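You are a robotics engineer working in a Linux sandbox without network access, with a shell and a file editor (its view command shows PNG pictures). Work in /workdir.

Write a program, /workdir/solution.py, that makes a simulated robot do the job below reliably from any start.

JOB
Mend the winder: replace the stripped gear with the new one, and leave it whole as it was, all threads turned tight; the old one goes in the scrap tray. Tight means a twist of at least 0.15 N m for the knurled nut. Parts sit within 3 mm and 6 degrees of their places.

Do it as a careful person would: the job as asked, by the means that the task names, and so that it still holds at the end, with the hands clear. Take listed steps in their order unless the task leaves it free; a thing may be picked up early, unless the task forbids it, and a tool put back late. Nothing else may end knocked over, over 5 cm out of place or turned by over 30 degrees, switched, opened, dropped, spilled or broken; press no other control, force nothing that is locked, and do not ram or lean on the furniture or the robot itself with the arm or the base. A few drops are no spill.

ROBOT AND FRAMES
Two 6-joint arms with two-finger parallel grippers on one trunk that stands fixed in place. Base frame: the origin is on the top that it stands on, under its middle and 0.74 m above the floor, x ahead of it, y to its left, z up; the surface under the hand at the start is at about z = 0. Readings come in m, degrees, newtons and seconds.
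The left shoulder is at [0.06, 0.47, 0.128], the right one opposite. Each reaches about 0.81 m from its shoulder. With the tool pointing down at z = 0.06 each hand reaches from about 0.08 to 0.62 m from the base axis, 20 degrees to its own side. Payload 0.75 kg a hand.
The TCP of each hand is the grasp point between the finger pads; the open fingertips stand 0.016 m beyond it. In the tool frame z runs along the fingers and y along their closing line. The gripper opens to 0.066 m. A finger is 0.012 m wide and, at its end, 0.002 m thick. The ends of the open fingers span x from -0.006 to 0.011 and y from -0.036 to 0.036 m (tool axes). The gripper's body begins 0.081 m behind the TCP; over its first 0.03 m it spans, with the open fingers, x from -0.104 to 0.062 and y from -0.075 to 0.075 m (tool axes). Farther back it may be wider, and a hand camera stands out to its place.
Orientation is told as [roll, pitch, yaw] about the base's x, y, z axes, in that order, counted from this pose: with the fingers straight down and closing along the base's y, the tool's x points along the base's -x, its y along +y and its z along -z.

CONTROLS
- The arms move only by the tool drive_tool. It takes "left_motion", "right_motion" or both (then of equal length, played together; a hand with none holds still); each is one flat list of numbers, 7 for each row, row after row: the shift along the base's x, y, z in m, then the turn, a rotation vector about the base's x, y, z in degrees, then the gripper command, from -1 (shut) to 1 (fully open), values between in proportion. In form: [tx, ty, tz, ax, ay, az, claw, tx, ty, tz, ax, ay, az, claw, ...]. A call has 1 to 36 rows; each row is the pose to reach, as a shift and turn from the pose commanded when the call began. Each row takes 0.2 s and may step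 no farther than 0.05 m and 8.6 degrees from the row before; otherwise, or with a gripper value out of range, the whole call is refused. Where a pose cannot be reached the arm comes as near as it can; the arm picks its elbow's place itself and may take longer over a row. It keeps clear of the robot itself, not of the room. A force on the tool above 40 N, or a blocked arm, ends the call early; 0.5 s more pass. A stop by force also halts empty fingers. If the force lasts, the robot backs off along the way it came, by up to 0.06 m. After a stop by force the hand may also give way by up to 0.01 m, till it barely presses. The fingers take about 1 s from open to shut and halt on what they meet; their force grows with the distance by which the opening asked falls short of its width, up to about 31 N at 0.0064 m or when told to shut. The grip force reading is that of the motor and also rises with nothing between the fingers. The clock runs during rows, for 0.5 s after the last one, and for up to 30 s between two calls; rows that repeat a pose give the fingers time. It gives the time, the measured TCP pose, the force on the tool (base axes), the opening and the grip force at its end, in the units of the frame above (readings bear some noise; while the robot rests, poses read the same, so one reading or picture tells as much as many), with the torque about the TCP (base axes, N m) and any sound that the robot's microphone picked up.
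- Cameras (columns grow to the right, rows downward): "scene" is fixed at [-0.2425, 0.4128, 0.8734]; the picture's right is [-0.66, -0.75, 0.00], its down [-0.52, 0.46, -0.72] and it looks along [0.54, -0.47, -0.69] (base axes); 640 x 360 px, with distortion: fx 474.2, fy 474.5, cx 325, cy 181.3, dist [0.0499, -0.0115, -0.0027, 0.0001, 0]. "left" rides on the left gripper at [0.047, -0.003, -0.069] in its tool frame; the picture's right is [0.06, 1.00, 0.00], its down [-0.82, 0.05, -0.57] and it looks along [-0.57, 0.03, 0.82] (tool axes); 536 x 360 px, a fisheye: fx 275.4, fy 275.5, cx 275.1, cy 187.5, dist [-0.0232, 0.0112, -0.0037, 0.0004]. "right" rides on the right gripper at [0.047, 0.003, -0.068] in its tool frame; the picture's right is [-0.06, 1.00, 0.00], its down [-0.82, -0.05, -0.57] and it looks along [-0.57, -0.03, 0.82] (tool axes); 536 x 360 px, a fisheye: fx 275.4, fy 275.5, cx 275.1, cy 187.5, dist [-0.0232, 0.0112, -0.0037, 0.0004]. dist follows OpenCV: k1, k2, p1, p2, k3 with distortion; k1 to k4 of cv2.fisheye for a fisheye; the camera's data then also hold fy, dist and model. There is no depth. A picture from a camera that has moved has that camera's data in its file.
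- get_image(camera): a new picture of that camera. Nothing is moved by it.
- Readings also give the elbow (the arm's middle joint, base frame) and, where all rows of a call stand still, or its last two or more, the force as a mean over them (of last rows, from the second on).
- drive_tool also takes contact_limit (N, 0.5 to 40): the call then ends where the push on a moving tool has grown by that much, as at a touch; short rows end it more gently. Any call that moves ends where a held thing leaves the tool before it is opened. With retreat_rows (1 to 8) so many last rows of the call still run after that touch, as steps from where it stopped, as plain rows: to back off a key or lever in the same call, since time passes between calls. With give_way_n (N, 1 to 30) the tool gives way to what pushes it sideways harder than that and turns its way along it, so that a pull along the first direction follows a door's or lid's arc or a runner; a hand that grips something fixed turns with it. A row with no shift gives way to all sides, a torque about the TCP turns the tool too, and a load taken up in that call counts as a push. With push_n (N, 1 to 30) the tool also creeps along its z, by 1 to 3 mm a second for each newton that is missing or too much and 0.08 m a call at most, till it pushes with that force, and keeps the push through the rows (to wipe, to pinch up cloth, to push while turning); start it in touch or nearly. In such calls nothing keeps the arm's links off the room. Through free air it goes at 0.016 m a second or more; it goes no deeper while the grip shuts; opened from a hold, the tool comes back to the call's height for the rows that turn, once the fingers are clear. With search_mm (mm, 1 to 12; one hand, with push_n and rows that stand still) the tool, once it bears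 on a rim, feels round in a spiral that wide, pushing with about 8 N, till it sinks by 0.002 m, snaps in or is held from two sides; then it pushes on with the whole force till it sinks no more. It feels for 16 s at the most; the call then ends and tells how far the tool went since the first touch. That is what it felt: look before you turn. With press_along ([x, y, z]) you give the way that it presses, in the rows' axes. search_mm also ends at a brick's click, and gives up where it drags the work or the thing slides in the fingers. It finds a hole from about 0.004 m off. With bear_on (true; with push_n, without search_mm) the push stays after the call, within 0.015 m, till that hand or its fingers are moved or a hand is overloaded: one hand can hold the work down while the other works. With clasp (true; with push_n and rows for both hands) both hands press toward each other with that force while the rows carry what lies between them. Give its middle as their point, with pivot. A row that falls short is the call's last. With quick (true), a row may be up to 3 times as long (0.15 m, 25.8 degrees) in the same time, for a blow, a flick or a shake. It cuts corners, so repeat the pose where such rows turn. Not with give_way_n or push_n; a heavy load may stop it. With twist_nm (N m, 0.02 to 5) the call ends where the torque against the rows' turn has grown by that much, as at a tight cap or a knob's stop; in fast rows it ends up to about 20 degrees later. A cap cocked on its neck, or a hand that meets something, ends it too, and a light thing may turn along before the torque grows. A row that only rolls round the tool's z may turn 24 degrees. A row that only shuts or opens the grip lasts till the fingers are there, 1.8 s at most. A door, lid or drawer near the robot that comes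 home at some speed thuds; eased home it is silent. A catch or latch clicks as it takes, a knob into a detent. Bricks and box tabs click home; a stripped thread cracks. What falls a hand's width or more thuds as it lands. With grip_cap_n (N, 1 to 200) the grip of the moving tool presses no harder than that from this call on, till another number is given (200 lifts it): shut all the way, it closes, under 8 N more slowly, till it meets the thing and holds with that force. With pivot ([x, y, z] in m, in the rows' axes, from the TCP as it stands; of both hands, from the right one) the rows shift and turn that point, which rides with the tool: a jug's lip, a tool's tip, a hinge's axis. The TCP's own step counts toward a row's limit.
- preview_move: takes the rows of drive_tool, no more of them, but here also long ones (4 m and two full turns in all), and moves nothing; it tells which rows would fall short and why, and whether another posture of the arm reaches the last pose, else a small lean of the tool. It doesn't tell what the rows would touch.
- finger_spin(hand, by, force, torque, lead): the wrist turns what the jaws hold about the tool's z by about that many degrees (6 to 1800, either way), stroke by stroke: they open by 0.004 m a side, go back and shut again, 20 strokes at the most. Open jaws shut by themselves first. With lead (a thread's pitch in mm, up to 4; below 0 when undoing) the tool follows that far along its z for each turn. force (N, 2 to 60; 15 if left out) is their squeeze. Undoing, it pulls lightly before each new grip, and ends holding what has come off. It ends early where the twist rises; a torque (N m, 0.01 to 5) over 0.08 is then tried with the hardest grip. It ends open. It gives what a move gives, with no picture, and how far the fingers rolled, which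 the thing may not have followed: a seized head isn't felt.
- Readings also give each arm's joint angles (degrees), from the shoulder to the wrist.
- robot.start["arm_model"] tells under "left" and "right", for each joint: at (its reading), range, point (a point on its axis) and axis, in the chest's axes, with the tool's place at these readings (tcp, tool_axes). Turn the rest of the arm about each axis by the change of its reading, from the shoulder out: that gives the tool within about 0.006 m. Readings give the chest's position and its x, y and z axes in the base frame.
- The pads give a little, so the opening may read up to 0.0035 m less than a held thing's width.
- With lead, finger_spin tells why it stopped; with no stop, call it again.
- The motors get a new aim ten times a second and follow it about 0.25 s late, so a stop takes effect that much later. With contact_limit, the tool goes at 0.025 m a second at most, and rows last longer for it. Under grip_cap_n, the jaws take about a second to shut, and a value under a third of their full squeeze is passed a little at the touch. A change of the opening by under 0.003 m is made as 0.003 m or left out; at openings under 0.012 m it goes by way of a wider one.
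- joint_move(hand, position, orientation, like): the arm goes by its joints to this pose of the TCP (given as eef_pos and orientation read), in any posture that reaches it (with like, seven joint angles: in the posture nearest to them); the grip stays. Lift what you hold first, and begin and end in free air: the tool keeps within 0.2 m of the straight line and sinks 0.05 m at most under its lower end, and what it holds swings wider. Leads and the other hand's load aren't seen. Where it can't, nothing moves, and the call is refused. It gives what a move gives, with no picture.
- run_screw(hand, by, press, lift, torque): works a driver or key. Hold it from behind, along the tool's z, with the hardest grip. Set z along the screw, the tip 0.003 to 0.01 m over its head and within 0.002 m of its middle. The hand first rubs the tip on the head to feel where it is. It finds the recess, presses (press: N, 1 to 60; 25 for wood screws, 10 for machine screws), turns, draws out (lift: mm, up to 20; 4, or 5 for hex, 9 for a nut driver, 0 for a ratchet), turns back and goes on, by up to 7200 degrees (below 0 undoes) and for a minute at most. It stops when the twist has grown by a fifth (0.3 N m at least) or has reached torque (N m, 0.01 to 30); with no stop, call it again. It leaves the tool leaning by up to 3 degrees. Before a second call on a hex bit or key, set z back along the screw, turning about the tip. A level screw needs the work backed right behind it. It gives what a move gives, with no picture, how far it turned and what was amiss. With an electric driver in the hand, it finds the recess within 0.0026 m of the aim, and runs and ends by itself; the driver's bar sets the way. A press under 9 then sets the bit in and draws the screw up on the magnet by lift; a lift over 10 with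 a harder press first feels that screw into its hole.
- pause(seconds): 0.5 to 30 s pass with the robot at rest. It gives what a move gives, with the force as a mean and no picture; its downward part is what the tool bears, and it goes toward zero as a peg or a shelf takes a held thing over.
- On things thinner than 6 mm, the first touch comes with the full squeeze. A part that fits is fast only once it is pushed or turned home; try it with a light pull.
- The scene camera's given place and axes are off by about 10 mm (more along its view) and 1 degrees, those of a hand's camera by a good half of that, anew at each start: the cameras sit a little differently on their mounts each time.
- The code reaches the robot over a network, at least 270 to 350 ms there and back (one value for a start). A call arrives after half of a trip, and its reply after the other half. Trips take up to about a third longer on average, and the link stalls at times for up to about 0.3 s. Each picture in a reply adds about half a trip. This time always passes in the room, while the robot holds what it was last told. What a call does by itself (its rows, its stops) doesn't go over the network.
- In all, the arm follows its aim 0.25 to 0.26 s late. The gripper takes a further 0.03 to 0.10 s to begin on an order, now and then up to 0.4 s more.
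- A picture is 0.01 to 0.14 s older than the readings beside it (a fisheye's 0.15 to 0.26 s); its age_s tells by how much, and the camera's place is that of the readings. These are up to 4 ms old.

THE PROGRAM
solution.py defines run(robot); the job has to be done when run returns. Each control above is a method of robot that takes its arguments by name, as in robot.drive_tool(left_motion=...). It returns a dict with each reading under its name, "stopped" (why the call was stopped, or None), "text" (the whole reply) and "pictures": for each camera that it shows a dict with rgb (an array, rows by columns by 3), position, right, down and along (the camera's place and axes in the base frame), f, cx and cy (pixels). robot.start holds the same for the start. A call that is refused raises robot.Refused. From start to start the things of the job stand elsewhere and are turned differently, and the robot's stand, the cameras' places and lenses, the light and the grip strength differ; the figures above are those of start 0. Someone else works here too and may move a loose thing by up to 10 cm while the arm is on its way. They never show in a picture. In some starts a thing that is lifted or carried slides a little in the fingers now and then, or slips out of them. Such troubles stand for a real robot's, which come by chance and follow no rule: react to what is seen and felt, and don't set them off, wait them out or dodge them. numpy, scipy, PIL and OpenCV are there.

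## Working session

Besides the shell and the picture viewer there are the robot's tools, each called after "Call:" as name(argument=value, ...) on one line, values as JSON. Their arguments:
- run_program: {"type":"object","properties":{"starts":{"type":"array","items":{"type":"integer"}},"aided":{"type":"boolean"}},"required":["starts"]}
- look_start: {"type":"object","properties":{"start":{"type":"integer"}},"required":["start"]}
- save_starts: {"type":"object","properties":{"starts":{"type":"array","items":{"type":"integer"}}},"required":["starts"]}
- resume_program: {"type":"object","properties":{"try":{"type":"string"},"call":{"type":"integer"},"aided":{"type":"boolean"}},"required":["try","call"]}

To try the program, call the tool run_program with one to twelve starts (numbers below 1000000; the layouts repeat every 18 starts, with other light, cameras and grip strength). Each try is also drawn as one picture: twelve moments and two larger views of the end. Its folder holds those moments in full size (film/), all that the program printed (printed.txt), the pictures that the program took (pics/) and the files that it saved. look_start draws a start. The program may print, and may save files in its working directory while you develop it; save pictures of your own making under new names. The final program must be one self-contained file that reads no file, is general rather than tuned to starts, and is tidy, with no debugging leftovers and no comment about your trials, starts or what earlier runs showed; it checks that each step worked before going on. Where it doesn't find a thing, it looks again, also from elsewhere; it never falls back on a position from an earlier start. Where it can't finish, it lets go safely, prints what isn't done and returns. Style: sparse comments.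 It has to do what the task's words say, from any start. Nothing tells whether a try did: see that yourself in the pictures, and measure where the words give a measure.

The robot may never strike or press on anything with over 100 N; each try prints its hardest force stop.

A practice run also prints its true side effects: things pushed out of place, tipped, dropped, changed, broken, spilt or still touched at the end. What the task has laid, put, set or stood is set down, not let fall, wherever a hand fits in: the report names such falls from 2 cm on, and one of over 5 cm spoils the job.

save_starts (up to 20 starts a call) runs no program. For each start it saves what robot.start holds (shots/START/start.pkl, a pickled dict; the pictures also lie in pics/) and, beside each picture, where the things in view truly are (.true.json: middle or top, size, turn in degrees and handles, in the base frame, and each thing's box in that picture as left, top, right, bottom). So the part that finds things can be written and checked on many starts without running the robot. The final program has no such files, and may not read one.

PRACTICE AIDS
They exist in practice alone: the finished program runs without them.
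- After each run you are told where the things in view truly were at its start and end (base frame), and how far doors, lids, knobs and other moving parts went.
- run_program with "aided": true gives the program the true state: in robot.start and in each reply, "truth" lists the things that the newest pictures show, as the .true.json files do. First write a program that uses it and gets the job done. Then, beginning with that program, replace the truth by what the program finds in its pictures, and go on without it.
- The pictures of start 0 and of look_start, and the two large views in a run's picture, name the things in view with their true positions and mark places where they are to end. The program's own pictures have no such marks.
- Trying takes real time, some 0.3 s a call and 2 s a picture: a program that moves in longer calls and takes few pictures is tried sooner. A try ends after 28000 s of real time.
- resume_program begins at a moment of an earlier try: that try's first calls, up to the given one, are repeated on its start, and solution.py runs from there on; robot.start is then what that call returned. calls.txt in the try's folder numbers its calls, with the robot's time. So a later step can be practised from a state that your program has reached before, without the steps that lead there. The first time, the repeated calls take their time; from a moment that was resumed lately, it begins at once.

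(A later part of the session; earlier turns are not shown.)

```bash
cd /workdir && cat src/b_vision.py
```

```text
# ---------------------------------------------------------------- pictures

TABLE, CREAM, WHITE, STEEL, GREY, SLATE, GREEN, BLUE, GOLD, ORANGE, WOOD, RED = range(12)
# Mean and spread of log(R/G), log(B/G) and log brightness, counted from the table top's.
PAINT = np.array([
    [0.00, 0.00, -0.10, 0.030, 0.035, 0.40],
    [0.05, -0.08, -0.10, 0.035, 0.040, 0.45],
    [0.00, 0.02, 0.05, 0.030, 0.040, 0.35],
    [0.00, 0.03, -0.30, 0.040, 0.050, 0.50],
    [0.01, 0.04, -1.00, 0.050, 0.060, 0.45],
    [-0.19, 0.11, -0.50, 0.070, 0.060, 0.40],
    [-0.60, 0.00, -0.70, 0.180, 0.090, 0.40],
    [-0.33, 0.45, -0.50, 0.120, 0.130, 0.40],
    [0.22, -0.68, -0.40, 0.120, 0.160, 0.50],
    [0.35, -0.73, -0.70, 0.080, 0.150, 0.45],
    [0.22, -0.35, -0.35, 0.060, 0.080, 0.35],
    [0.85, -0.05, -0.80, 0.220, 0.100, 0.40]], np.float32)
ACROSS = np.array([[0, 1], [-1, 0]])


def tone(rgb):
    level = np.log(np.maximum(rgb, 0) + 8)
    return np.stack([level[..., 0] - level[..., 1], level[..., 2] - level[..., 1], level.mean(-1)], -1)


def sample(image, uv):
    uv = uv.astype(np.float32)
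    return cv2.remap(image, uv[..., 0], uv[..., 1], cv2.INTER_CUBIC, borderMode=cv2.BORDER_REPLICATE)


class View:
    """A picture from a hand's fisheye camera."""

    def __init__(self, picture, white=None):
        self.rgb = picture["rgb"].astype(np.float32)
        self.f = np.array([picture["f"], picture["fy"]])
        self.centre = np.array([picture["cx"], picture["cy"]])
        self.lens = np.array(picture["dist"], float)
        u, _, vt = np.linalg.svd(np.array([picture["right"], picture["down"], picture["along"]]).T)
        self.told = pose(picture["position"], u @ vt)
        self.height, self.width = self.rgb.shape[:2]
        y, x = np.mgrid[:self.height, :self.width]
        self.free = (np.hypot(x - self.centre[0], y - self.centre[1]) < 1.04 * self.f[0]).astype(np.uint8)
        self.raw = tone(cv2.GaussianBlur(self.rgb, (0, 0), 1.0))
        self.white = white

    def table_tone(self, cam):
        """The commonest light tone where the table should be in sight."""
        tones, seen = self.tones_at(cam, lattice((0.08, -0.45), (0.48, 0.45), 0.005))
        tones = tones[seen]
        tones = tones[tones[:, 2] > np.percentile(tones[:, 2], 80) - 0.35]
        white = np.median(tones, 0)
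        for _ in range(4):
            off = np.linalg.norm(tones[:, :2] - white[:2], axis=1)
            white = np.median(tones[off <= max(0.035, np.percentile(off, 20))], 0)
        return white

    def misfit(self, colour, tones):
        return (((tones - self.white - PAINT[colour, ..., :3]) / PAINT[colour, ..., 3:]) ** 2).sum(-1)

    def project(self, P):
        r = np.maximum(np.hypot(P[:, 0], P[:, 1]), 1e-9)
        a = np.arctan2(r, P[:, 2])
        return self.centre + self.f * P[:, :2] * (a * self.bend(np.minimum(a, 1.5)) / r)[:, None]

    def bend(self, a):
        k, a2 = self.lens, a * a
        return 1 + a2 * (k[0] + a2 * (k[1] + a2 * (k[2] + a2 * k[3])))

    def rays(self, uv):
        m = (uv - self.centre) / self.f
        a = r = np.maximum(np.linalg.norm(m, axis=1), 1e-9)
        for _ in range(3):
            a = r / self.bend(np.minimum(a, 1.5))
        return np.c_[m * (np.sin(a) / r)[:, None], np.cos(a)]

    def sees(self, uv):
        x, y = np.round(uv).astype(int).T
        inside = (x > 2) & (x < self.width - 3) & (y > 2) & (y < self.height - 3)
        return inside & (self.free[y.clip(0, self.height - 1), x.clip(0, self.width - 1)] > 0)

    def tones_at(self, cam, points, image=None):
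        """The tones at a grid of points, and whether each is in the picture."""
        uv, shape = self.project(apply(inv(cam), points.reshape(-1, 3))), points.shape[:2]
        return sample(self.raw if image is None else image, uv.reshape(*shape, 2)), self.sees(uv).reshape(shape)

    def normals(self, P, ways):
        uv = self.project(P)
        return uv, unit(self.project(P + 1e-4 * ways) - uv) @ ACROSS

    def profiles(self, uv, normals, reach):
        """Along each normal: the places tried, the colours before and after, and the slope between."""
        s = np.arange(-reach - 3, reach + 3.1, 0.5)
        at = uv[:, None] + s[:, None] * normals[:, None]
        rgb = sum(sample(self.rgb, at + k * (normals @ ACROSS)[:, None]) for k in (-1.2, 0, 1.2)) / 3
        cut = [rgb[:, k:k + len(s) - 12] for k in range(13)]
        before, after = sum(cut[:4]) / 4, sum(cut[9:]) / 4
        slope = ((cut[7] + cut[8] - cut[4] - cut[5]) * unit(after - before)).sum(-1) / 3
        return s[6:-6], before, after, slope


def best_step(s, slope, score):
    """The best scoring peak of each slope, to a fraction of a pixel."""
    peak = np.zeros(slope.shape, bool)
    peak[:, 1:-1] = (slope[:, 1:-1] >= slope[:, :-2]) & (slope[:, 1:-1] > slope[:, 2:])
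    score = score * peak
    i, k = np.arange(len(slope)), score.argmax(1).clip(1, len(s) - 2)
    a, b, c = slope[i, k - 1], slope[i, k], slope[i, k + 1]
    return s[k] + (0.25 * (a - c) / np.minimum(a - 2 * b + c, -1e-6)).clip(-0.5, 0.5), score[i, k]


def cast(cam, rays, scene):
    """What each ray meets first: its distance, its colour and whether it faces up."""
    rays = rays @ cam[:3, :3].T
    depth = np.where(rays[:, 2] < -1e-6, -(cam[2, 3] + 2 * MM) / np.minimum(rays[:, 2], -1e-6), 9.0)
    colour, top = np.full(len(rays), TABLE), np.ones(len(rays), bool)
    for T, solids in scene:
        eye, ways = apply(inv(T), cam[:3, 3]), rays @ T[:3, :3]
        for solid in solids:
            middle, radius = solid.bounds()
            along = ways @ (middle - eye)
            k = np.flatnonzero(along ** 2 > (middle - eye) @ (middle - eye) - radius ** 2)
            t, cap = solid.hit(eye, ways[k])
            near = t < depth[k]
            k = k[near]
            depth[k], colour[k], top[k] = t[near], solid.colour, cap[near]
    return depth, colour, top


class Edges:
    """Points on the edges of a scene that a camera should see, and where the picture has them."""

    def __init__(self, view, cam, scene, wanted, reach):
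        rows = [np.zeros((0, 14))]
        for i in wanted:
            M = inv(cam) @ scene[i][0]
            eye = inv(M)[:3, 3]
            for j, solid in enumerate(scene[i][1]):
                if solid.edges:
                    spots, ways = solid.outline(eye, 3 * MM)
                    P = solid.point(spots)
                    rows.append(np.c_[np.tile([i, j], (len(P), 1)), spots, P, apply(M, P), ways @ M[:3, :3].T])
        rows = np.vstack(rows)
        uv, n = view.normals(rows[:, 8:11], rows[:, 11:])
        keep = view.sees(uv + 3 * n) & view.sees(uv - 3 * n)
        rows, uv, n = rows[keep], uv[keep], n[keep]
        wide = max(3.5, 0.7 * reach)
        probes = uv[:, None] + np.array([-wide, -0.6, 0, 0.6, wide])[:, None] * n[:, None]
        depth, colour, top = (a.reshape(-1, 5) for a in cast(cam, view.rays(probes.reshape(-1, 2)), scene))
        even = (top[:, 0] == top[:, 1]) & (top[:, 3] == top[:, 4])
        vivid = colour[:, [1, 3]].max(1) > STEEL
        keep = ((depth[:, 2] > np.linalg.norm(rows[:, 8:11], axis=1) - 0.7 * MM)
                & (colour[:, 0] == colour[:, 1]) & (colour[:, 3] == colour[:, 4])
                & np.where(colour[:, 1] != colour[:, 3], vivid | even, even & (top[:, 1] != top[:, 3])))
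        self.rows, self.uv, self.normal = rows[keep], uv[keep], n[keep]
        self.owner, self.point = self.rows[:, 0].astype(int), self.rows[:, 5:8]
        self.aim, self.found = self.uv, np.zeros(len(self.uv), bool)
        if keep.any():
            self.seek(view, colour[keep][:, [1, 3]], top[keep][:, [1, 3]].astype(float), reach)

    def seek(self, view, colour, top, reach):
        s, before, after, slope = view.profiles(self.uv, self.normal, reach)
        before, after = tone(before), tone(after)
        a, b = PAINT[colour[:, 0]], PAINT[colour[:, 1]]
        change = b[:, :3] - a[:, :3]
        change[:, 2] += 0.4 * (top[:, 1] - top[:, 0])
        weight = change / (a[:, 3:] ** 2 + b[:, 3:] ** 2)
        weight /= (weight * change).sum(1, keepdims=True)
        step = ((after - before) * weight[:, None]).sum(-1)
        miss = view.misfit(colour[:, :1], before) + view.misfit(colour[:, 1:], after)
        score = np.minimum(step, 1.2) * np.exp(-miss / 40 - 0.3 * (s / reach) ** 2) * (slope > 3) * slope / (abs(slope) + 6)
        shift, score = best_step(s, slope, score)
        self.aim, self.found = self.uv + shift[:, None] * self.normal, score > 0.15

    def offsets(self, view, cam, poses):
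        M = (inv(cam) @ np.array(poses))[self.owner]
        P = (M[:, :3, :3] @ self.point[:, :, None])[:, :, 0] + M[:, :3, 3]
        return ((view.project(P) - self.aim) * self.normal).sum(1)


def robust_step(residual, x, information, scale, use, noise=1.0):
    """One Gauss-Newton step with outliers weighted down and a prior around zero."""
    r0 = residual(x)[use]
    J = np.array([(residual(x + 1e-5 * e)[use] - r0) / 1e-5 for e in np.eye(len(x))]).T
    step = np.zeros(len(x))
    for _ in range(6):
        w = 1 / (1 + ((r0 + J @ step) / scale) ** 2) / noise ** 2
        H = (J.T * w) @ J + information
        step = -np.linalg.solve(H, (J.T * w) @ r0 + information @ x)
    return x + step, H


def tooth_phase(view, cam, T, cog, scene, play):
    """For a gear near the pose T: its pose with a gap on its x axis, and how clear its teeth are."""
    face = UP * cog.z1 * (apply(inv(T), cam[:3, 3])[2] > 0)
    a = np.arange(8 * cog.teeth) * 2 * np.pi / (8 * cog.teeth)
    ring = np.c_[np.cos(a), np.sin(a), 0 * a]
    near = apply(inv(cam) @ T, face + ring * cog.r0)
    clear = cast(cam, unit(near), scene)[0] > np.linalg.norm(near, axis=1) - 6 * MM
    shifts = lattice((-play, -play), (play, play), 0.4 * MM).reshape(-1, 3)
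    rim, seen = view.tones_at(cam, apply(T, face + shifts[:, None] + ring * (cog.r0 + 2 * MM)))
    inner, _ = view.tones_at(cam, apply(T, face + shifts[:, None] + ring * (cog.r0 - 1.7 * MM)))
    gaps, use = np.minimum(np.linalg.norm(rim - inner, axis=-1), 0.35), clear & seen
    wave = ((gaps - ndimage.uniform_filter1d(gaps, 8, mode="wrap")) * use) @ np.exp(1j * cog.teeth * a)
    k = np.abs(wave).argmax()
    return T @ flat(*shifts[k], np.angle(wave[k]) / cog.teeth), abs(wave[k]) / max(use[k].sum(), len(a) / 3)


class Search:
    """A patch of the table as a picture shows it, in which a thing is sought by its colours and shape."""

    def __init__(self, view, cam, others, thing, centre, span):
        self.cam, self.others, self.thing = cam, others, thing
        cloud = np.vstack([apply(T, solid.cloud()) for T, solids in thing for solid in solids])
        self.middle = (cloud.min(0) + cloud.max(0)) / 2
        self.radius = np.linalg.norm(cloud - self.middle, axis=1).max()
        self.cell = max(self.radius / 24, 1.2 * norm(cam[:3, 3] - centre) / view.f[0])
        self.half, self.play = int(1.7 * self.radius / self.cell) + 3, int(0.4 * self.radius / self.cell) + 1
        self.border = self.half + self.play
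        span += self.border * self.cell
        self.grid = lattice((-span, -span), (span, span), self.cell) + centre
        self.rays = unit(apply(inv(cam), self.grid))
        tones, self.seen = view.tones_at(cam, self.grid)
        behind = np.full(self.seen.shape, TABLE)
        self.depth, behind[self.seen], _ = cast(cam, self.rays[self.seen], others)
        rival = np.minimum(view.misfit(behind, tones), 12)
        self.odds = {c: (((rival - view.misfit(c, tones)) / 6).clip(-1, 1) * self.seen).astype(np.float32)
                     for c in {solid.colour for _, solids in thing for solid in solids}}
        self.alike = np.maximum(np.max(list(self.odds.values()), 0), 0)

    def window(self, image, at, half):
        return image[at[0] - half:at[0] + half + 1, at[1] - half:at[1] + half + 1] if half else image

    def draw(self, T, rays):
        return cast(self.cam, rays, [(T @ M, solids) for M, solids in self.thing])

    def scores(self, at, rest, yaw, half):
        """Draw the thing lying one way at a cell; gives its pose, its area, and how it fits when shifted about."""
        eye, ray = self.cam[:3, 3], self.rays[tuple(at)]
        way, T = self.cam[:3, :3] @ ray, flat(yaw=yaw) @ rest
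        ground = max(0, eye[2] + way[2] * cast(self.cam, ray[None], self.others)[0][0])
        ground *= ground < 0.052 and self.radius < 0.07
        middle = apply(T, self.middle)
        T = shifted(T, eye + way * (middle[2] + ground - eye[2]) / way[2] - middle)
        rays = self.window(self.rays, at, self.half)
        colour = self.draw(T, rays.reshape(-1, 3))[1].reshape(rays.shape[:2])
        inside = colour != TABLE
        halo = ndimage.binary_dilation(inside, iterations=max(2, self.half // 8)) & ~inside
        pairs = [(odds if half else odds.clip(-0.1, 1), colour == c) for c, odds in self.odds.items()]
        pairs.append((-self.alike, halo if half else 0.5 * halo))
        return T, inside, sum(cv2.matchTemplate(self.window(odds, at, half), mask.astype(np.float32), cv2.TM_CCORR)
                              for odds, mask in pairs)

    def match(self, at, rest, yaw):
        """The score, cell, yaw, pose and share of fitting area at the best place near a cell."""
        at = at.clip(self.border, len(self.grid) - self.border - 1)
        T, inside, score = self.scores(at, rest, yaw, self.border)
        step = np.array(np.unravel_index(score.argmax(), score.shape)) - self.play
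        area = max((inside & self.window(self.seen, at + step, self.half)).sum(), 0.6 * inside.sum(), 1)
        return score.max(), at + step, yaw, shifted(T, np.r_[step * self.cell, 0]), score.max() / area

    def best(self, rest, yaws):
        """The pose that fits best for the thing lying one way at about one of the yaws, and how well it fits."""
        found, middle = [], np.array(self.seen.shape) // 2
        maps = np.array([self.scores(middle, rest, yaw, 0)[2] for yaw in yaws])
        top = maps.max(0)
        peaks = np.argwhere((top == ndimage.maximum_filter(top, self.half)) & (top > 0.3 * max(top.max(), 1)))
        for i, j in sorted(peaks, key=lambda at: -top[tuple(at)])[:4]:
            near = np.unique((maps[:, i, j].argmax() + np.array([0, -1, 1, 6, 12, 18])) % len(yaws))
            trial = max((self.match(np.array([i, j]) + self.half, rest, yaw) for yaw in yaws[near]), key=lambda t: t[0])
            for turns in ((0, -10, -5, 5, 10), (0, -2.5, 2.5)) if len(yaws) > 1 else [(0,)]:
                trial = max((self.match(trial[1], rest, trial[2] + d * DEG) for d in turns), key=lambda t: t[0])
            found.append(trial)
        return max(found, key=lambda t: t[0] * np.clip(t[4], 0, 1))[3:] if found else (None, 0)

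    def evidence(self, T):
        """How much of the patch the thing explains at a pose, and how far the cells that it covers agree."""
        depth, colour, _ = self.draw(T, self.rays[self.seen])
        odds = np.concatenate([odds[self.seen][(colour == c) & (depth < self.depth + 2 * MM)] for c, odds in self.odds.items()])
        return odds.sum(), odds.sum() / (np.abs(odds).sum() + 5)


# ---------------------------------------------------------------- fingers

def finger_corners(gap, side):
    """One finger's outline from its far root over the tip to its near shoulder, in the tool frame."""
    corners = np.array([[-12.9, 0, -41.6], [-3.1, 0, 16], [6.9, 0, 16], [6.9, 1.5, 16], [16.4, 11.5, -21.6]]) * MM
    return (corners + [0, gap / 2, 0]) * [1, side, 1]


def finger_edges(gap):
    points, ways = [], []
    for side in (1, -1):
        c = finger_corners(gap, side)
        for a, b, t in ((0, 1, np.linspace(0.2, 0.96, 25)), (1, 2, np.linspace(0.2, 0.8, 10)),
                        (3, 4, np.linspace(0.06, 0.7, 20))):
            points.append(c[a] + t[:, None] * (c[b] - c[a]))
            ways.append(np.tile(-side * unit(c[b] - c[a]), (len(t), 1)))
    return np.vstack(points), np.vstack(ways)


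def hide_fingers(view, mount, gap):
    hidden = np.zeros_like(view.free)
    for side in (1, -1):
        c = finger_corners(gap, side)
        shoulder, out = c[3] + 0.7 * (c[4] - c[3]), np.array([0, 0.15 * side, 0])
        root = c[0] + 0.5 * (c[0] - c[1])
        ring = np.array([root, c[1], c[2], c[3], shoulder, shoulder + out, root + out, root])
        P = np.vstack([np.linspace(a, b, 12) for a, b in zip(ring, ring[1:])])
        cv2.fillPoly(hidden, [np.round(view.project(apply(inv(mount), P))).astype(np.int32)], 1)
    view.free[cv2.dilate(hidden, np.ones((5, 5), np.uint8)) > 0] = 0


def find_mount(view, told, gap):
    """The camera's true place on the hand, from the fingers in its picture; None if they are unclear."""
    points, ways = finger_edges(gap)

    def outline(x):
        M = inv(nudged(told, x))
        return view.normals(apply(M, points), ways @ M[:3, :3].T)

    def contrast(x):
        uv, n = outline(x)
        inside, outside = sample(view.raw[..., 2], np.array([uv - 4 * n, uv + 4 * n]))
        return (outside - inside).clip(-1, 1).sum()

    grid = np.mgrid[-12:12.1:1.5, -12:12.1:1.5, -12:12.1:6].reshape(3, -1).T * MM
    x = max((np.r_[told[:3, :3] @ g, 0, 0, 0] for g in grid), key=contrast)
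    information = np.diag(1 / np.array([4 * MM] * 3 + [0.6 * DEG] * 3) ** 2)
    for reach in (12, 8, 5, 3, 2, 2):
        uv, n = outline(x)
        s, before, after, slope = view.profiles(uv, n, reach)
        shift, score = best_step(s, slope, slope * (after.sum(-1) > before.sum(-1)) / (before.mean(-1) + 10))
        aim, use = uv + shift[:, None] * n, (score > 0.2) & view.sees(uv)
        x, _ = robust_step(lambda y: ((outline(y)[0] - aim) * n).sum(1), x, information, 0.2 * reach, use, 0.5)
    good = use & (np.abs(((outline(x)[0] - aim) * n).sum(1)) < 0.8)
    tips = np.r_[25:35, 80:90]
    return nudged(told, x) if good.mean() > 0.75 and good[tips].mean() > 0.7 else None
```

```bash
cd /workdir && cat src/c_model.py src/d_arm.py
```

```text
# ---------------------------------------------------------------- the parts, in mm; the winder's x runs from crank to cone

def slack(xy, z, tilt, yaw):
    return np.array([xy * MM, xy * MM, z * MM, tilt * DEG, tilt * DEG, yaw * DEG])


FIXED, LAID, MOUNTED, HELD, TUMBLED = (slack(*s) for s in (
    (0, 0, 0, 0), (4, 0.5, 0.7, 4), (0.5, 3, 1.5, 3), (1.5, 1.5, 2, 2), (10, 12, 10, 10)))
PAD = np.array([0, 0, 8 * MM])


class Grip:
    """A place for the finger pads on a part: x, height and yaw, what the shut fingers read there, and their spare room."""

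    def __init__(self, x, z, yaw, width, room=18):
        self.T, self.width, self.opening = flat(x * MM, 0, z * MM, yaw * DEG), width * MM, (width + room) * MM

    def hand(self, yaw=0.0, lean=0.0):
        return self.T @ flat(yaw=yaw) @ pitched(-lean) @ pose(R=TOOL_DOWN) @ pose(-PAD)


class Part:
    """
    home: its place on the winder. period: the turn after which it looks the same, 0 if it is round.
    grip: where it is held when upright; handle: where it is held to be stood up again.
    mouths: its heights on the way home at which a shaft, pin, stud or tooth has to enter.
    tilts: the ways it can lie, each a turn about x and y and a height; the first is upright.
    """

    def __init__(self, name, solids, home=(0, 0, 0), period=0, grip=None, handle=None, mouths=(), tilts=((0, 0, 0),)):
        self.name, self.solids, self.period, self.grip, self.handle = name, solids, period * DEG, grip, handle
        self.home, self.mouths = pose(np.array(home) * MM), np.array(mouths) * MM
        self.cloud = np.vstack([solid.cloud() for solid in solids])
        self.cog = next((solid for solid in solids if isinstance(solid, Cog)), None)
        self.rests = [raised(self.grounded(pose(R=turn([x * DEG, y * DEG, 0]))), z * MM) for x, y, z in tilts]
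        self.seated = self.fallen = False
        self.strokes_out = 0
        self.place(None, None, FIXED)

    def grounded(self, T):
        return raised(T, -apply(T, self.cloud)[:, 2].min())

    def place(self, parent, T, loose):
        """parent carries the part (None is the table); loose is how far T may be off, in the parent's axes."""
        self.parent, self.T, self.slack, self.lost = parent, T, loose, T is None


def tray(colour, x0, x1, y, foot, floor, top, wall):
    walls = [((x0, -y), (x1, wall - y)), ((x0, y - wall), (x1, y)), ((x0, -y), (x0 + wall, y)), ((x1 - wall, -y), (x1, y))]
    return [Box(colour, (x0, -y, foot), (x1, y, floor), edges=False)] + [Box(colour, (*a, foot), (*b, top)) for a, b in walls]


def make_parts():
    body = [Box(SLATE, (-134.4, -59.6, 3.5), (134.4, 59.6, 17.2)), *tray(CREAM, -120, 90, 51.5, 17.2, 18, 44, 3),
            Round(GREY, -55, 0, 18, 26, 36, edges=False), Round(GREY, -55, 0, 20, 43.5, 11.8), Round(GREY, -55, 0, 20, 78.5, 6.7),
            Round(GREY, 41, 0, 18, 26, 16, edges=False), Round(GREY, 41, 0, 20, 43, 9.5), Round(GREY, 41, 0, 20, 70, 5.8),
            Round(STEEL, 3, 0, 10, 41, 3), Round(STEEL, 115, 30, 17, 98, 1.5, edges=False),
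            Box(STEEL, (113, 20, 98), (117, 40, 117), edges=False)]
    for x, y in ((77, -33), (-106, 33)):
        body += [Round(CREAM, x, y, 10, 43.9, 7), Round(STEEL, x, y, 40, 61, 3)]
    cover = [Box(CREAM, (-105, -51.5, 0), (105, 51.5, 4.9)), Box(CREAM, (4.5, -29.6, 3), (15.3, 29.6, 21))]
    crank = [Round(RED, 0, 0, 0, 22, 11.8), Box(RED, (-49, -6.9, 14), (0, 6.9, 20)), Round(WOOD, -49.2, 0, 20.5, 51, 8.7)]
    cone = [Round(GREEN, 0, 0, 0, 15, 12, edges=False), Round(GREEN, 0, 0, 15, 18, 29.9), Round(GREEN, 0, 0, 18, 94, 19.8, 14.5)]
    leaning = [(x, 0, z) for z, tilts in ((0, (0, -14, 14, -28, 28, -42, 42)), (44, (0, -25, 25))) for x in tilts]

    def nut(name, x, y):
        return Part(name, [Round(GOLD, 0, 0, 0, 13.8, 13.1)], (x, y, 49), 0, Grip(0, 12, 0, 24.4, 17), Grip(0, 7, 0, 24.4),
                    [61], [(0, 0, 0), (0, 90, 0)])

    def gear(name, colour):
        solids = [Cog(colour, 8, 22), Round(colour, 0, 0, 8, 25, 9), Bore(colour, 0, 0, 25, 4.2)]
        return Part(name, solids, (3, 0, 18), 0, Grip(0, 19, 0, 16.6), Grip(0, 4, 0, 46.5), [70, 41, 26],
                    [(0, y, 0) for y in (0, 90, 131, 180)])

    return [
        Part("winder", body, period=360, tilts=[(0, 0, 3.5)]),
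        Part("cone", cone, (41, 0, 56), 0, Grip(0, 61, 0, 33.6, 24), Grip(0, 61, 0, 33.6, 24), [70],
             [(0, y, 0) for y in (0, 40, 101)]),
        Part("crank", crank, (-55, 0, 64), 360, Grip(0, 11, 180, 22.7), Grip(-49.2, 38, 0, 16.4), [78.5],
             [(0, -19, 0), (90, 0, 0), (-90, 0, 0), (180, 26, 0)]),
        nut("cone nut", 77, -33),
        nut("crank nut", -106, 33),
        Part("cover", cover, (-15, 0, 44), 360, Grip(9.9, 16, 90, 11.2), None, [78.5, 70, 61], leaning + [(0, -11, 0), (0, 11, 0)]),
        gear("old gear", ORANGE),
        gear("new gear", WHITE),
        Part("scrap tray", tray(RED, -65, 65, 55, 0, 4, 35, 4), period=180),
        Part("spares tray", tray(BLUE, -60, 60, 60, 0, 4, 14, 4), period=90)]


# ---------------------------------------------------------------- arms

JOINTS = [0, 1, 3, 4, 5, 6]
LOWEST, HIGHEST = np.array([[-170, -100, 15, -100, 20, -168], [170, 68, 175, 100, 120, 168]]) * DEG
OPEN = 0.066


def read_pose(reply, side):
    R = Rotation.from_euler("xyz", reply[side + "_orientation"], degrees=True).as_matrix()
    return pose(reply[side + "_eef_pos"], R @ TOOL_DOWN)


def hand_cloud(opening):
    """Points on the fingers (their tips first), the camera and the gripper's body, in the tool frame."""
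    y = min(opening, OPEN) / MM / 2
    points = [(x, side * out, z) for out, z in ((y + 1, 16), (y + 12, -22), (y + 40, -45)) for x in (-6, 8) for side in (-1, 1)]
    points += [(x, y, -55) for x in (30, 65) for y in (-18, 18)]
    points += [(x, y, -81) for x in range(-100, 61, 32) for y in (-60, -20, 20, 60)]
    points += [(x, y, z) for x in (-60, 60) for y in (-50, 50) for z in (-130, -200)]
    return np.array(points) * MM


class Arm:
    """One arm. Its joints read q and truly stand at q + bias; they are told aim, and sag and stick short of it."""

    def __init__(self, robot, side):
        self.robot, self.side = robot, side
        start = robot.start
        model, chest = start["arm_model"][side], np.array(start["chest position"])
        self.signs = np.r_[np.ones(5), np.sign(np.dot(model["axis"][6], model["tool_axes"][2]))]
        self.zero = np.array(model["at"])[JOINTS] * DEG * self.signs
        self.points = np.array(model["point"])[JOINTS] + chest
        self.axes = unit(np.array(model["axis"])[JOINTS]) * self.signs[:, None]
        u, _, vt = np.linalg.svd(np.array(model["tool_axes"]).T)
        self.tool = pose(model["tcp"] + chest, u @ vt)
        self.shoulder = self.points[1]
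        self.length = norm(self.points[2] - self.points[1]) + norm(self.points[4] - self.points[2])
        self.wrist = norm(self.tool[:3, 3] - self.points[4])
        self.bias, self.snapped = np.zeros(6), False
        self.take(start)
        self.reckon()
        self.mount = inv(read_pose(start, side)) @ View(start["pictures"][side]).told
        self.seen_at, self.opening, self.white = self.q, self.gap, None
        self.rest = hand_pose((0.3, 0.95 * self.shoulder[1], 0.28), 0)

    # ------------------------------------------------------------ geometry

    def chain(self, q):
        T, points, axes = np.eye(4), [], []
        for p, a, angle in zip(self.points, self.axes, q - self.zero):
            points.append(apply(T, p))
            axes.append(T[:3, :3] @ a)
            R = turn(a * angle)
            T = T @ pose(p - R @ p, R)
        return T @ self.tool, np.array(points), np.array(axes)

    def forward(self, q):
        return self.chain(q)[0]

    def jacobian(self, q):
        T, points, axes = self.chain(q)
        return T, np.vstack([np.cross(axes, T[:3, 3] - points).T, axes.T])

    def solve(self, goal, q):
        for _ in range(25):
            T, J = self.jacobian(q)
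            step = np.linalg.solve(J.T @ J + 2e-5 * np.eye(6), J.T @ gap_between(goal, T))
            q = q + step * min(1, 0.3 / max(norm(step), 1e-9))
            if norm(step) < 1e-4:
                break
        return q

    @property
    def hand(self):
        return self.forward(self.q + self.bias)

    def wrist_at(self, T):
        return T[:3, 3] - self.wrist * T[:3, 2]

    def spare_reach(self, T):
        return self.length - norm(self.wrist_at(T) - self.shoulder)

    def bearing(self, p):
        return np.arctan2(p[..., 1] - self.shoulder[1], p[..., 0] - self.shoulder[0])

    def roll_at(self, T):
        return wrap(self.bearing(T[:3, 3]) - hand_yaw(T))

    def can_reach(self, T):
        if self.spare_reach(T) < 3 * MM:
            return False
        q = self.solve(T, np.array([self.bearing(self.wrist_at(T)), 0.3, 1.5, 0, 1.3, self.roll_at(T)]))
        return is_near(self.forward(q), T, MM, DEG) and (q > LOWEST).all() and (q < HIGHEST).all()

    def within_reach(self, T, margin=4 * MM):
        out = self.wrist_at(T) - self.shoulder
        most = np.sqrt((self.length - margin) ** 2 - out[2] ** 2)
        return shifted(T, out * LEVEL * min(0, most / norm(out[:2]) - 1))

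    def leaning(self, T, margin=7 * MM):
        """The pose, with the fingers tipped outward by up to 4 degrees if it takes that to reach it."""
        hinge = flat(*apply(T, PAD), self.bearing(T[:3, 3]))
        lean = np.clip((margin - self.spare_reach(T)) / (0.9 * self.wrist), 0, 4 * DEG)
        return hinge @ pitched(-lean) @ inv(hinge) @ T

    def between(self, start, goal, pace):
        """Even steps from pose to pose, turning the way that keeps the wrist's roll in its range."""
        sweep = wrap(self.bearing(goal[:3, 3]) - self.bearing(start[:3, 3])) - self.roll_at(goal) + self.roll_at(start)
        shift, yaw, lean = goal[:3, 3] - start[:3, 3], hand_yaw(start), lean_of(start)
        tip = lean_of(goal) - lean
        n = int(np.ceil(max(norm(shift) / pace, norm(tip + UP * sweep) / (7.2 * DEG), 1e-6)))
        return [nudged(hand_pose(start[:3, 3] + t * shift, yaw + t * sweep), np.r_[ORIGIN, lean + t * tip])
                for t in np.linspace(0, 1, n + 1)]

    def by_wrist(self, goal, point, level=0.0):
        """The goal, tipped a little about a point of the hand so that the stiff big joints need not turn back."""
        pivot, wrist = apply(goal, point), self.wrist_at(self.hand)
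        stem = self.wrist_at(goal) - pivot
        if norm((wrist - pivot - stem) * LEVEL) > 3.5 * MM or norm(lean_of(goal)) > 10 * DEG:
            return goal
        new = (wrist - pivot) * LEVEL
        new[2] = np.sqrt(stem @ stem - new @ new)
        R = turn(np.cross(unit(stem), unit(new)))
        rise = wrist[2] - pivot[2] - new[2]
        return pose(pivot + R @ (goal[:3, 3] - pivot) + UP * rise * (abs(rise) < level), R @ goal[:3, :3])

    # ------------------------------------------------------------ soft joints

    def give(self, q):
        """How far each joint sags under the arm's weight, and how far it trails its command while it moves."""
        T, points, axes = self.chain(q)
        levers, hand = np.cross(axes, UP), T[:3, 3] - points[4]
        upper, fore = (points[2] - points[1]) @ levers[1], (points[4] - points[2]) @ levers[1]
        load = fore + 0.74 * upper + 0.13 * hand @ levers[1]
        sag = [0, 0.45 - 3.47 * load, -0.18 - 1.46 * (fore + 0.64 * hand @ levers[1]), *(-2.4 * levers[3:5] @ hand), 0]
        return np.array(sag) * DEG, np.array([0.2, 2.05 * load - 0.12, 0.44, 0.08, 0.05, 0.35]) * DEG

    def take(self, reply):
        """Note a reply's readings; the pose is read more finely than the joints, so it refines them."""
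        side, self.stopped = self.side, reply.get("stopped")
        q = np.array(reply[side + "_joint angles"])[JOINTS] * DEG * self.signs
        T, J = self.jacobian(q)
        w = 1 / np.array([0.1 * MM] * 3 + [0.06 * DEG] * 3) ** 2
        error = gap_between(read_pose(reply, side), T)
        self.q = q + np.linalg.solve((J.T * w) @ J + np.eye(6) / (0.08 * DEG) ** 2, (J.T * w) @ error)
        self.gap = reply[side + "_finger_gap"]
        self.borne = reply.get(side + "_mean force", reply[side + "_wrist_force"])[2]
        self.snapped |= "snap" in str(reply.get("heard"))

    def reckon(self):
        """Guess where the command lies after a call that set it by itself."""
        self.aim, self.unsure = self.q + self.give(self.q)[0], np.full(6, 0.8 * DEG) ** 2
        self.command = self.forward(self.aim)

    def learn(self, start, path):
        """After a move through free air, what the joints missed their goal by tells where the command really lies."""
        moved = np.abs(np.diff([start, *path[:-1], self.q], axis=0)).sum(0)
        self.unsure += (0.003 * moved) ** 2
        error, spread = self.q - path[-1], self.unsure + (0.22 * DEG) ** 2
        if (np.abs(error) > 4 * np.sqrt(spread) + 0.6 * DEG).any():
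            self.unsure += error ** 2
            raise Setback(f"the {self.side} hand was held up on its way")
        gain = self.unsure / spread * (moved > np.array([0.3, 0.3, 0.3, -1, -1, 0.3]) * DEG)
        self.aim, self.unsure = self.aim + gain * error, self.unsure * (1 - gain)
        self.command = self.forward(self.aim)

    # ------------------------------------------------------------ moves

    def drive(self, rows, **options):
        """rows: shifts and turns from the present command, each with an opening. False if a twist ended it."""
        motion = [round(float(v), 5) for d, gap in rows for v in (*d[:3], *d[3:] / DEG, 2 * min(gap, OPEN) / OPEN - 1)]
        try:
            self.take(self.robot.drive_tool(**{self.side + "_motion": motion}, **options))
        except self.robot.Refused as why:
            self.stopped, options = str(why), {}
        self.opening, self.command = rows[-1][1], nudged(self.command, rows[-1][0])
        if self.stopped:
            self.reckon()
            if "twist_nm" not in options:
                raise Setback(self.stopped)
        return not self.stopped

    def send(self, aims, opening=None, **options):
        """Drive through joint commands, a row for each or more where one would be too long."""
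        opening, poses = self.opening if opening is None else opening, [self.command]
        for aim in aims:
            last = poses[-1]
            d = gap_between(self.forward(aim), last)
            n = int(np.ceil(max(norm(d[:3]) / 0.048, norm(d[3:]) / (8.4 * DEG), 1e-6)))
            poses += [nudged(last, d * k / n) for k in range(1, n + 1)]
        self.aim = aims[-1]
        while len(poses) > 1:
            steps = [gap_between(T, self.command) for T in poses[1:37]]
            n = next((k for k, d in enumerate(steps) if norm(d[3:]) > 170 * DEG), len(steps))
            self.drive([(d, opening) for d in steps[:n]], **options)
            poses = poses[n:]

    def move(self, *goals, pace=0.03, free=True, **options):
        """Along straight lines through the goals, each joint told ahead by its sag and friction; free: it touches nothing."""
        path, T, start = [self.q], self.hand, self.q
        for goal in goals:
            d = gap_between(goal, T)
            n = int(np.ceil(max(norm(d[:3]) / pace, norm(d[3:]) / (7.5 * DEG), 1e-6)))
            for k in range(1, n + 1):
                path.append(self.solve(self.within_reach(nudged(T, d * k / n), MM), path[-1] + self.bias) - self.bias)
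            T = goal
        q, way, aims = start, np.zeros(6), []
        for step in path[1:]:
            sag, friction = self.give(step)
            going = np.abs(step - q) > 0.04 * DEG
            way, q = np.where(going, np.sign(step - q), way), np.where(going, step, q)
            aims.append(q + sag + way * friction)
        self.send(aims + aims[-1:] * 2 + [q + sag] * free, **options)
        if free:
            self.learn(start, path[1:])

    def rise(self, height, pace=0.02, free=False):
        self.move(self.within_reach(self.leaning(raised(self.hand, height), 3 * MM), 2 * MM), pace=pace, free=free)

    def glide(self, goal, point=ORIGIN, pace=0.008, **options):
        self.move(self.by_wrist(goal, point), pace=pace, **options)

    def align(self, goal, point, close=1.2 * MM, free=True):
        """Edge a point of the hand up to a nearby goal unless it is as close as it can be set; gives how far off it was."""
        miss, twist = apply(goal, point) - apply(self.hand, point), gap_between(goal, self.hand)[3:]
        if norm(miss) > 15 * MM or norm(twist) > 12 * DEG:
            raise Setback("the work has shifted")
        if norm(miss[:2]) > close or abs(miss[2]) > 2 * MM or norm(twist) > 1.8 * DEG:
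            self.move(self.by_wrist(goal, point, 1.5 * MM), pace=0.008, free=free)
        return norm(miss * [1, 1, 0.5])

    def jaws(self, opening):
        self.send([self.aim], opening)

    def relax(self):
        self.send([self.q + self.give(self.q)[0]] * 2)

    def roll(self, *steps, **options):
        """Steps about and along the wrist's own axis: each a reading for its roll, an opening and a depth."""
        axis, rows, last = self.command[:3, 2], [], self.aim[5]
        for angle, opening, depth in steps:
            n = max(1, int(np.ceil(abs(angle - last) / (23 * DEG))))
            rows += [(np.r_[axis * depth, axis * (a - self.aim[5])], opening) for a in np.linspace(last, angle, n + 1)[1:]]
            last = angle
        done = self.drive(rows, **options)
        if done:
            self.aim = self.solve(self.command, np.r_[self.aim[:5], last])
        return done

    def spin(self, torque):
        """Screw down what lies between the fingers; True if the twist reached the torque."""
        try:
            self.take(self.robot.finger_spin(hand=self.side, by=720, force=20, torque=torque, lead=1))
        except self.robot.Refused as why:
            raise Setback(str(why)) from None
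        self.reckon()
        self.opening = self.gap
        return "rose to the torque" in str(self.stopped)
```

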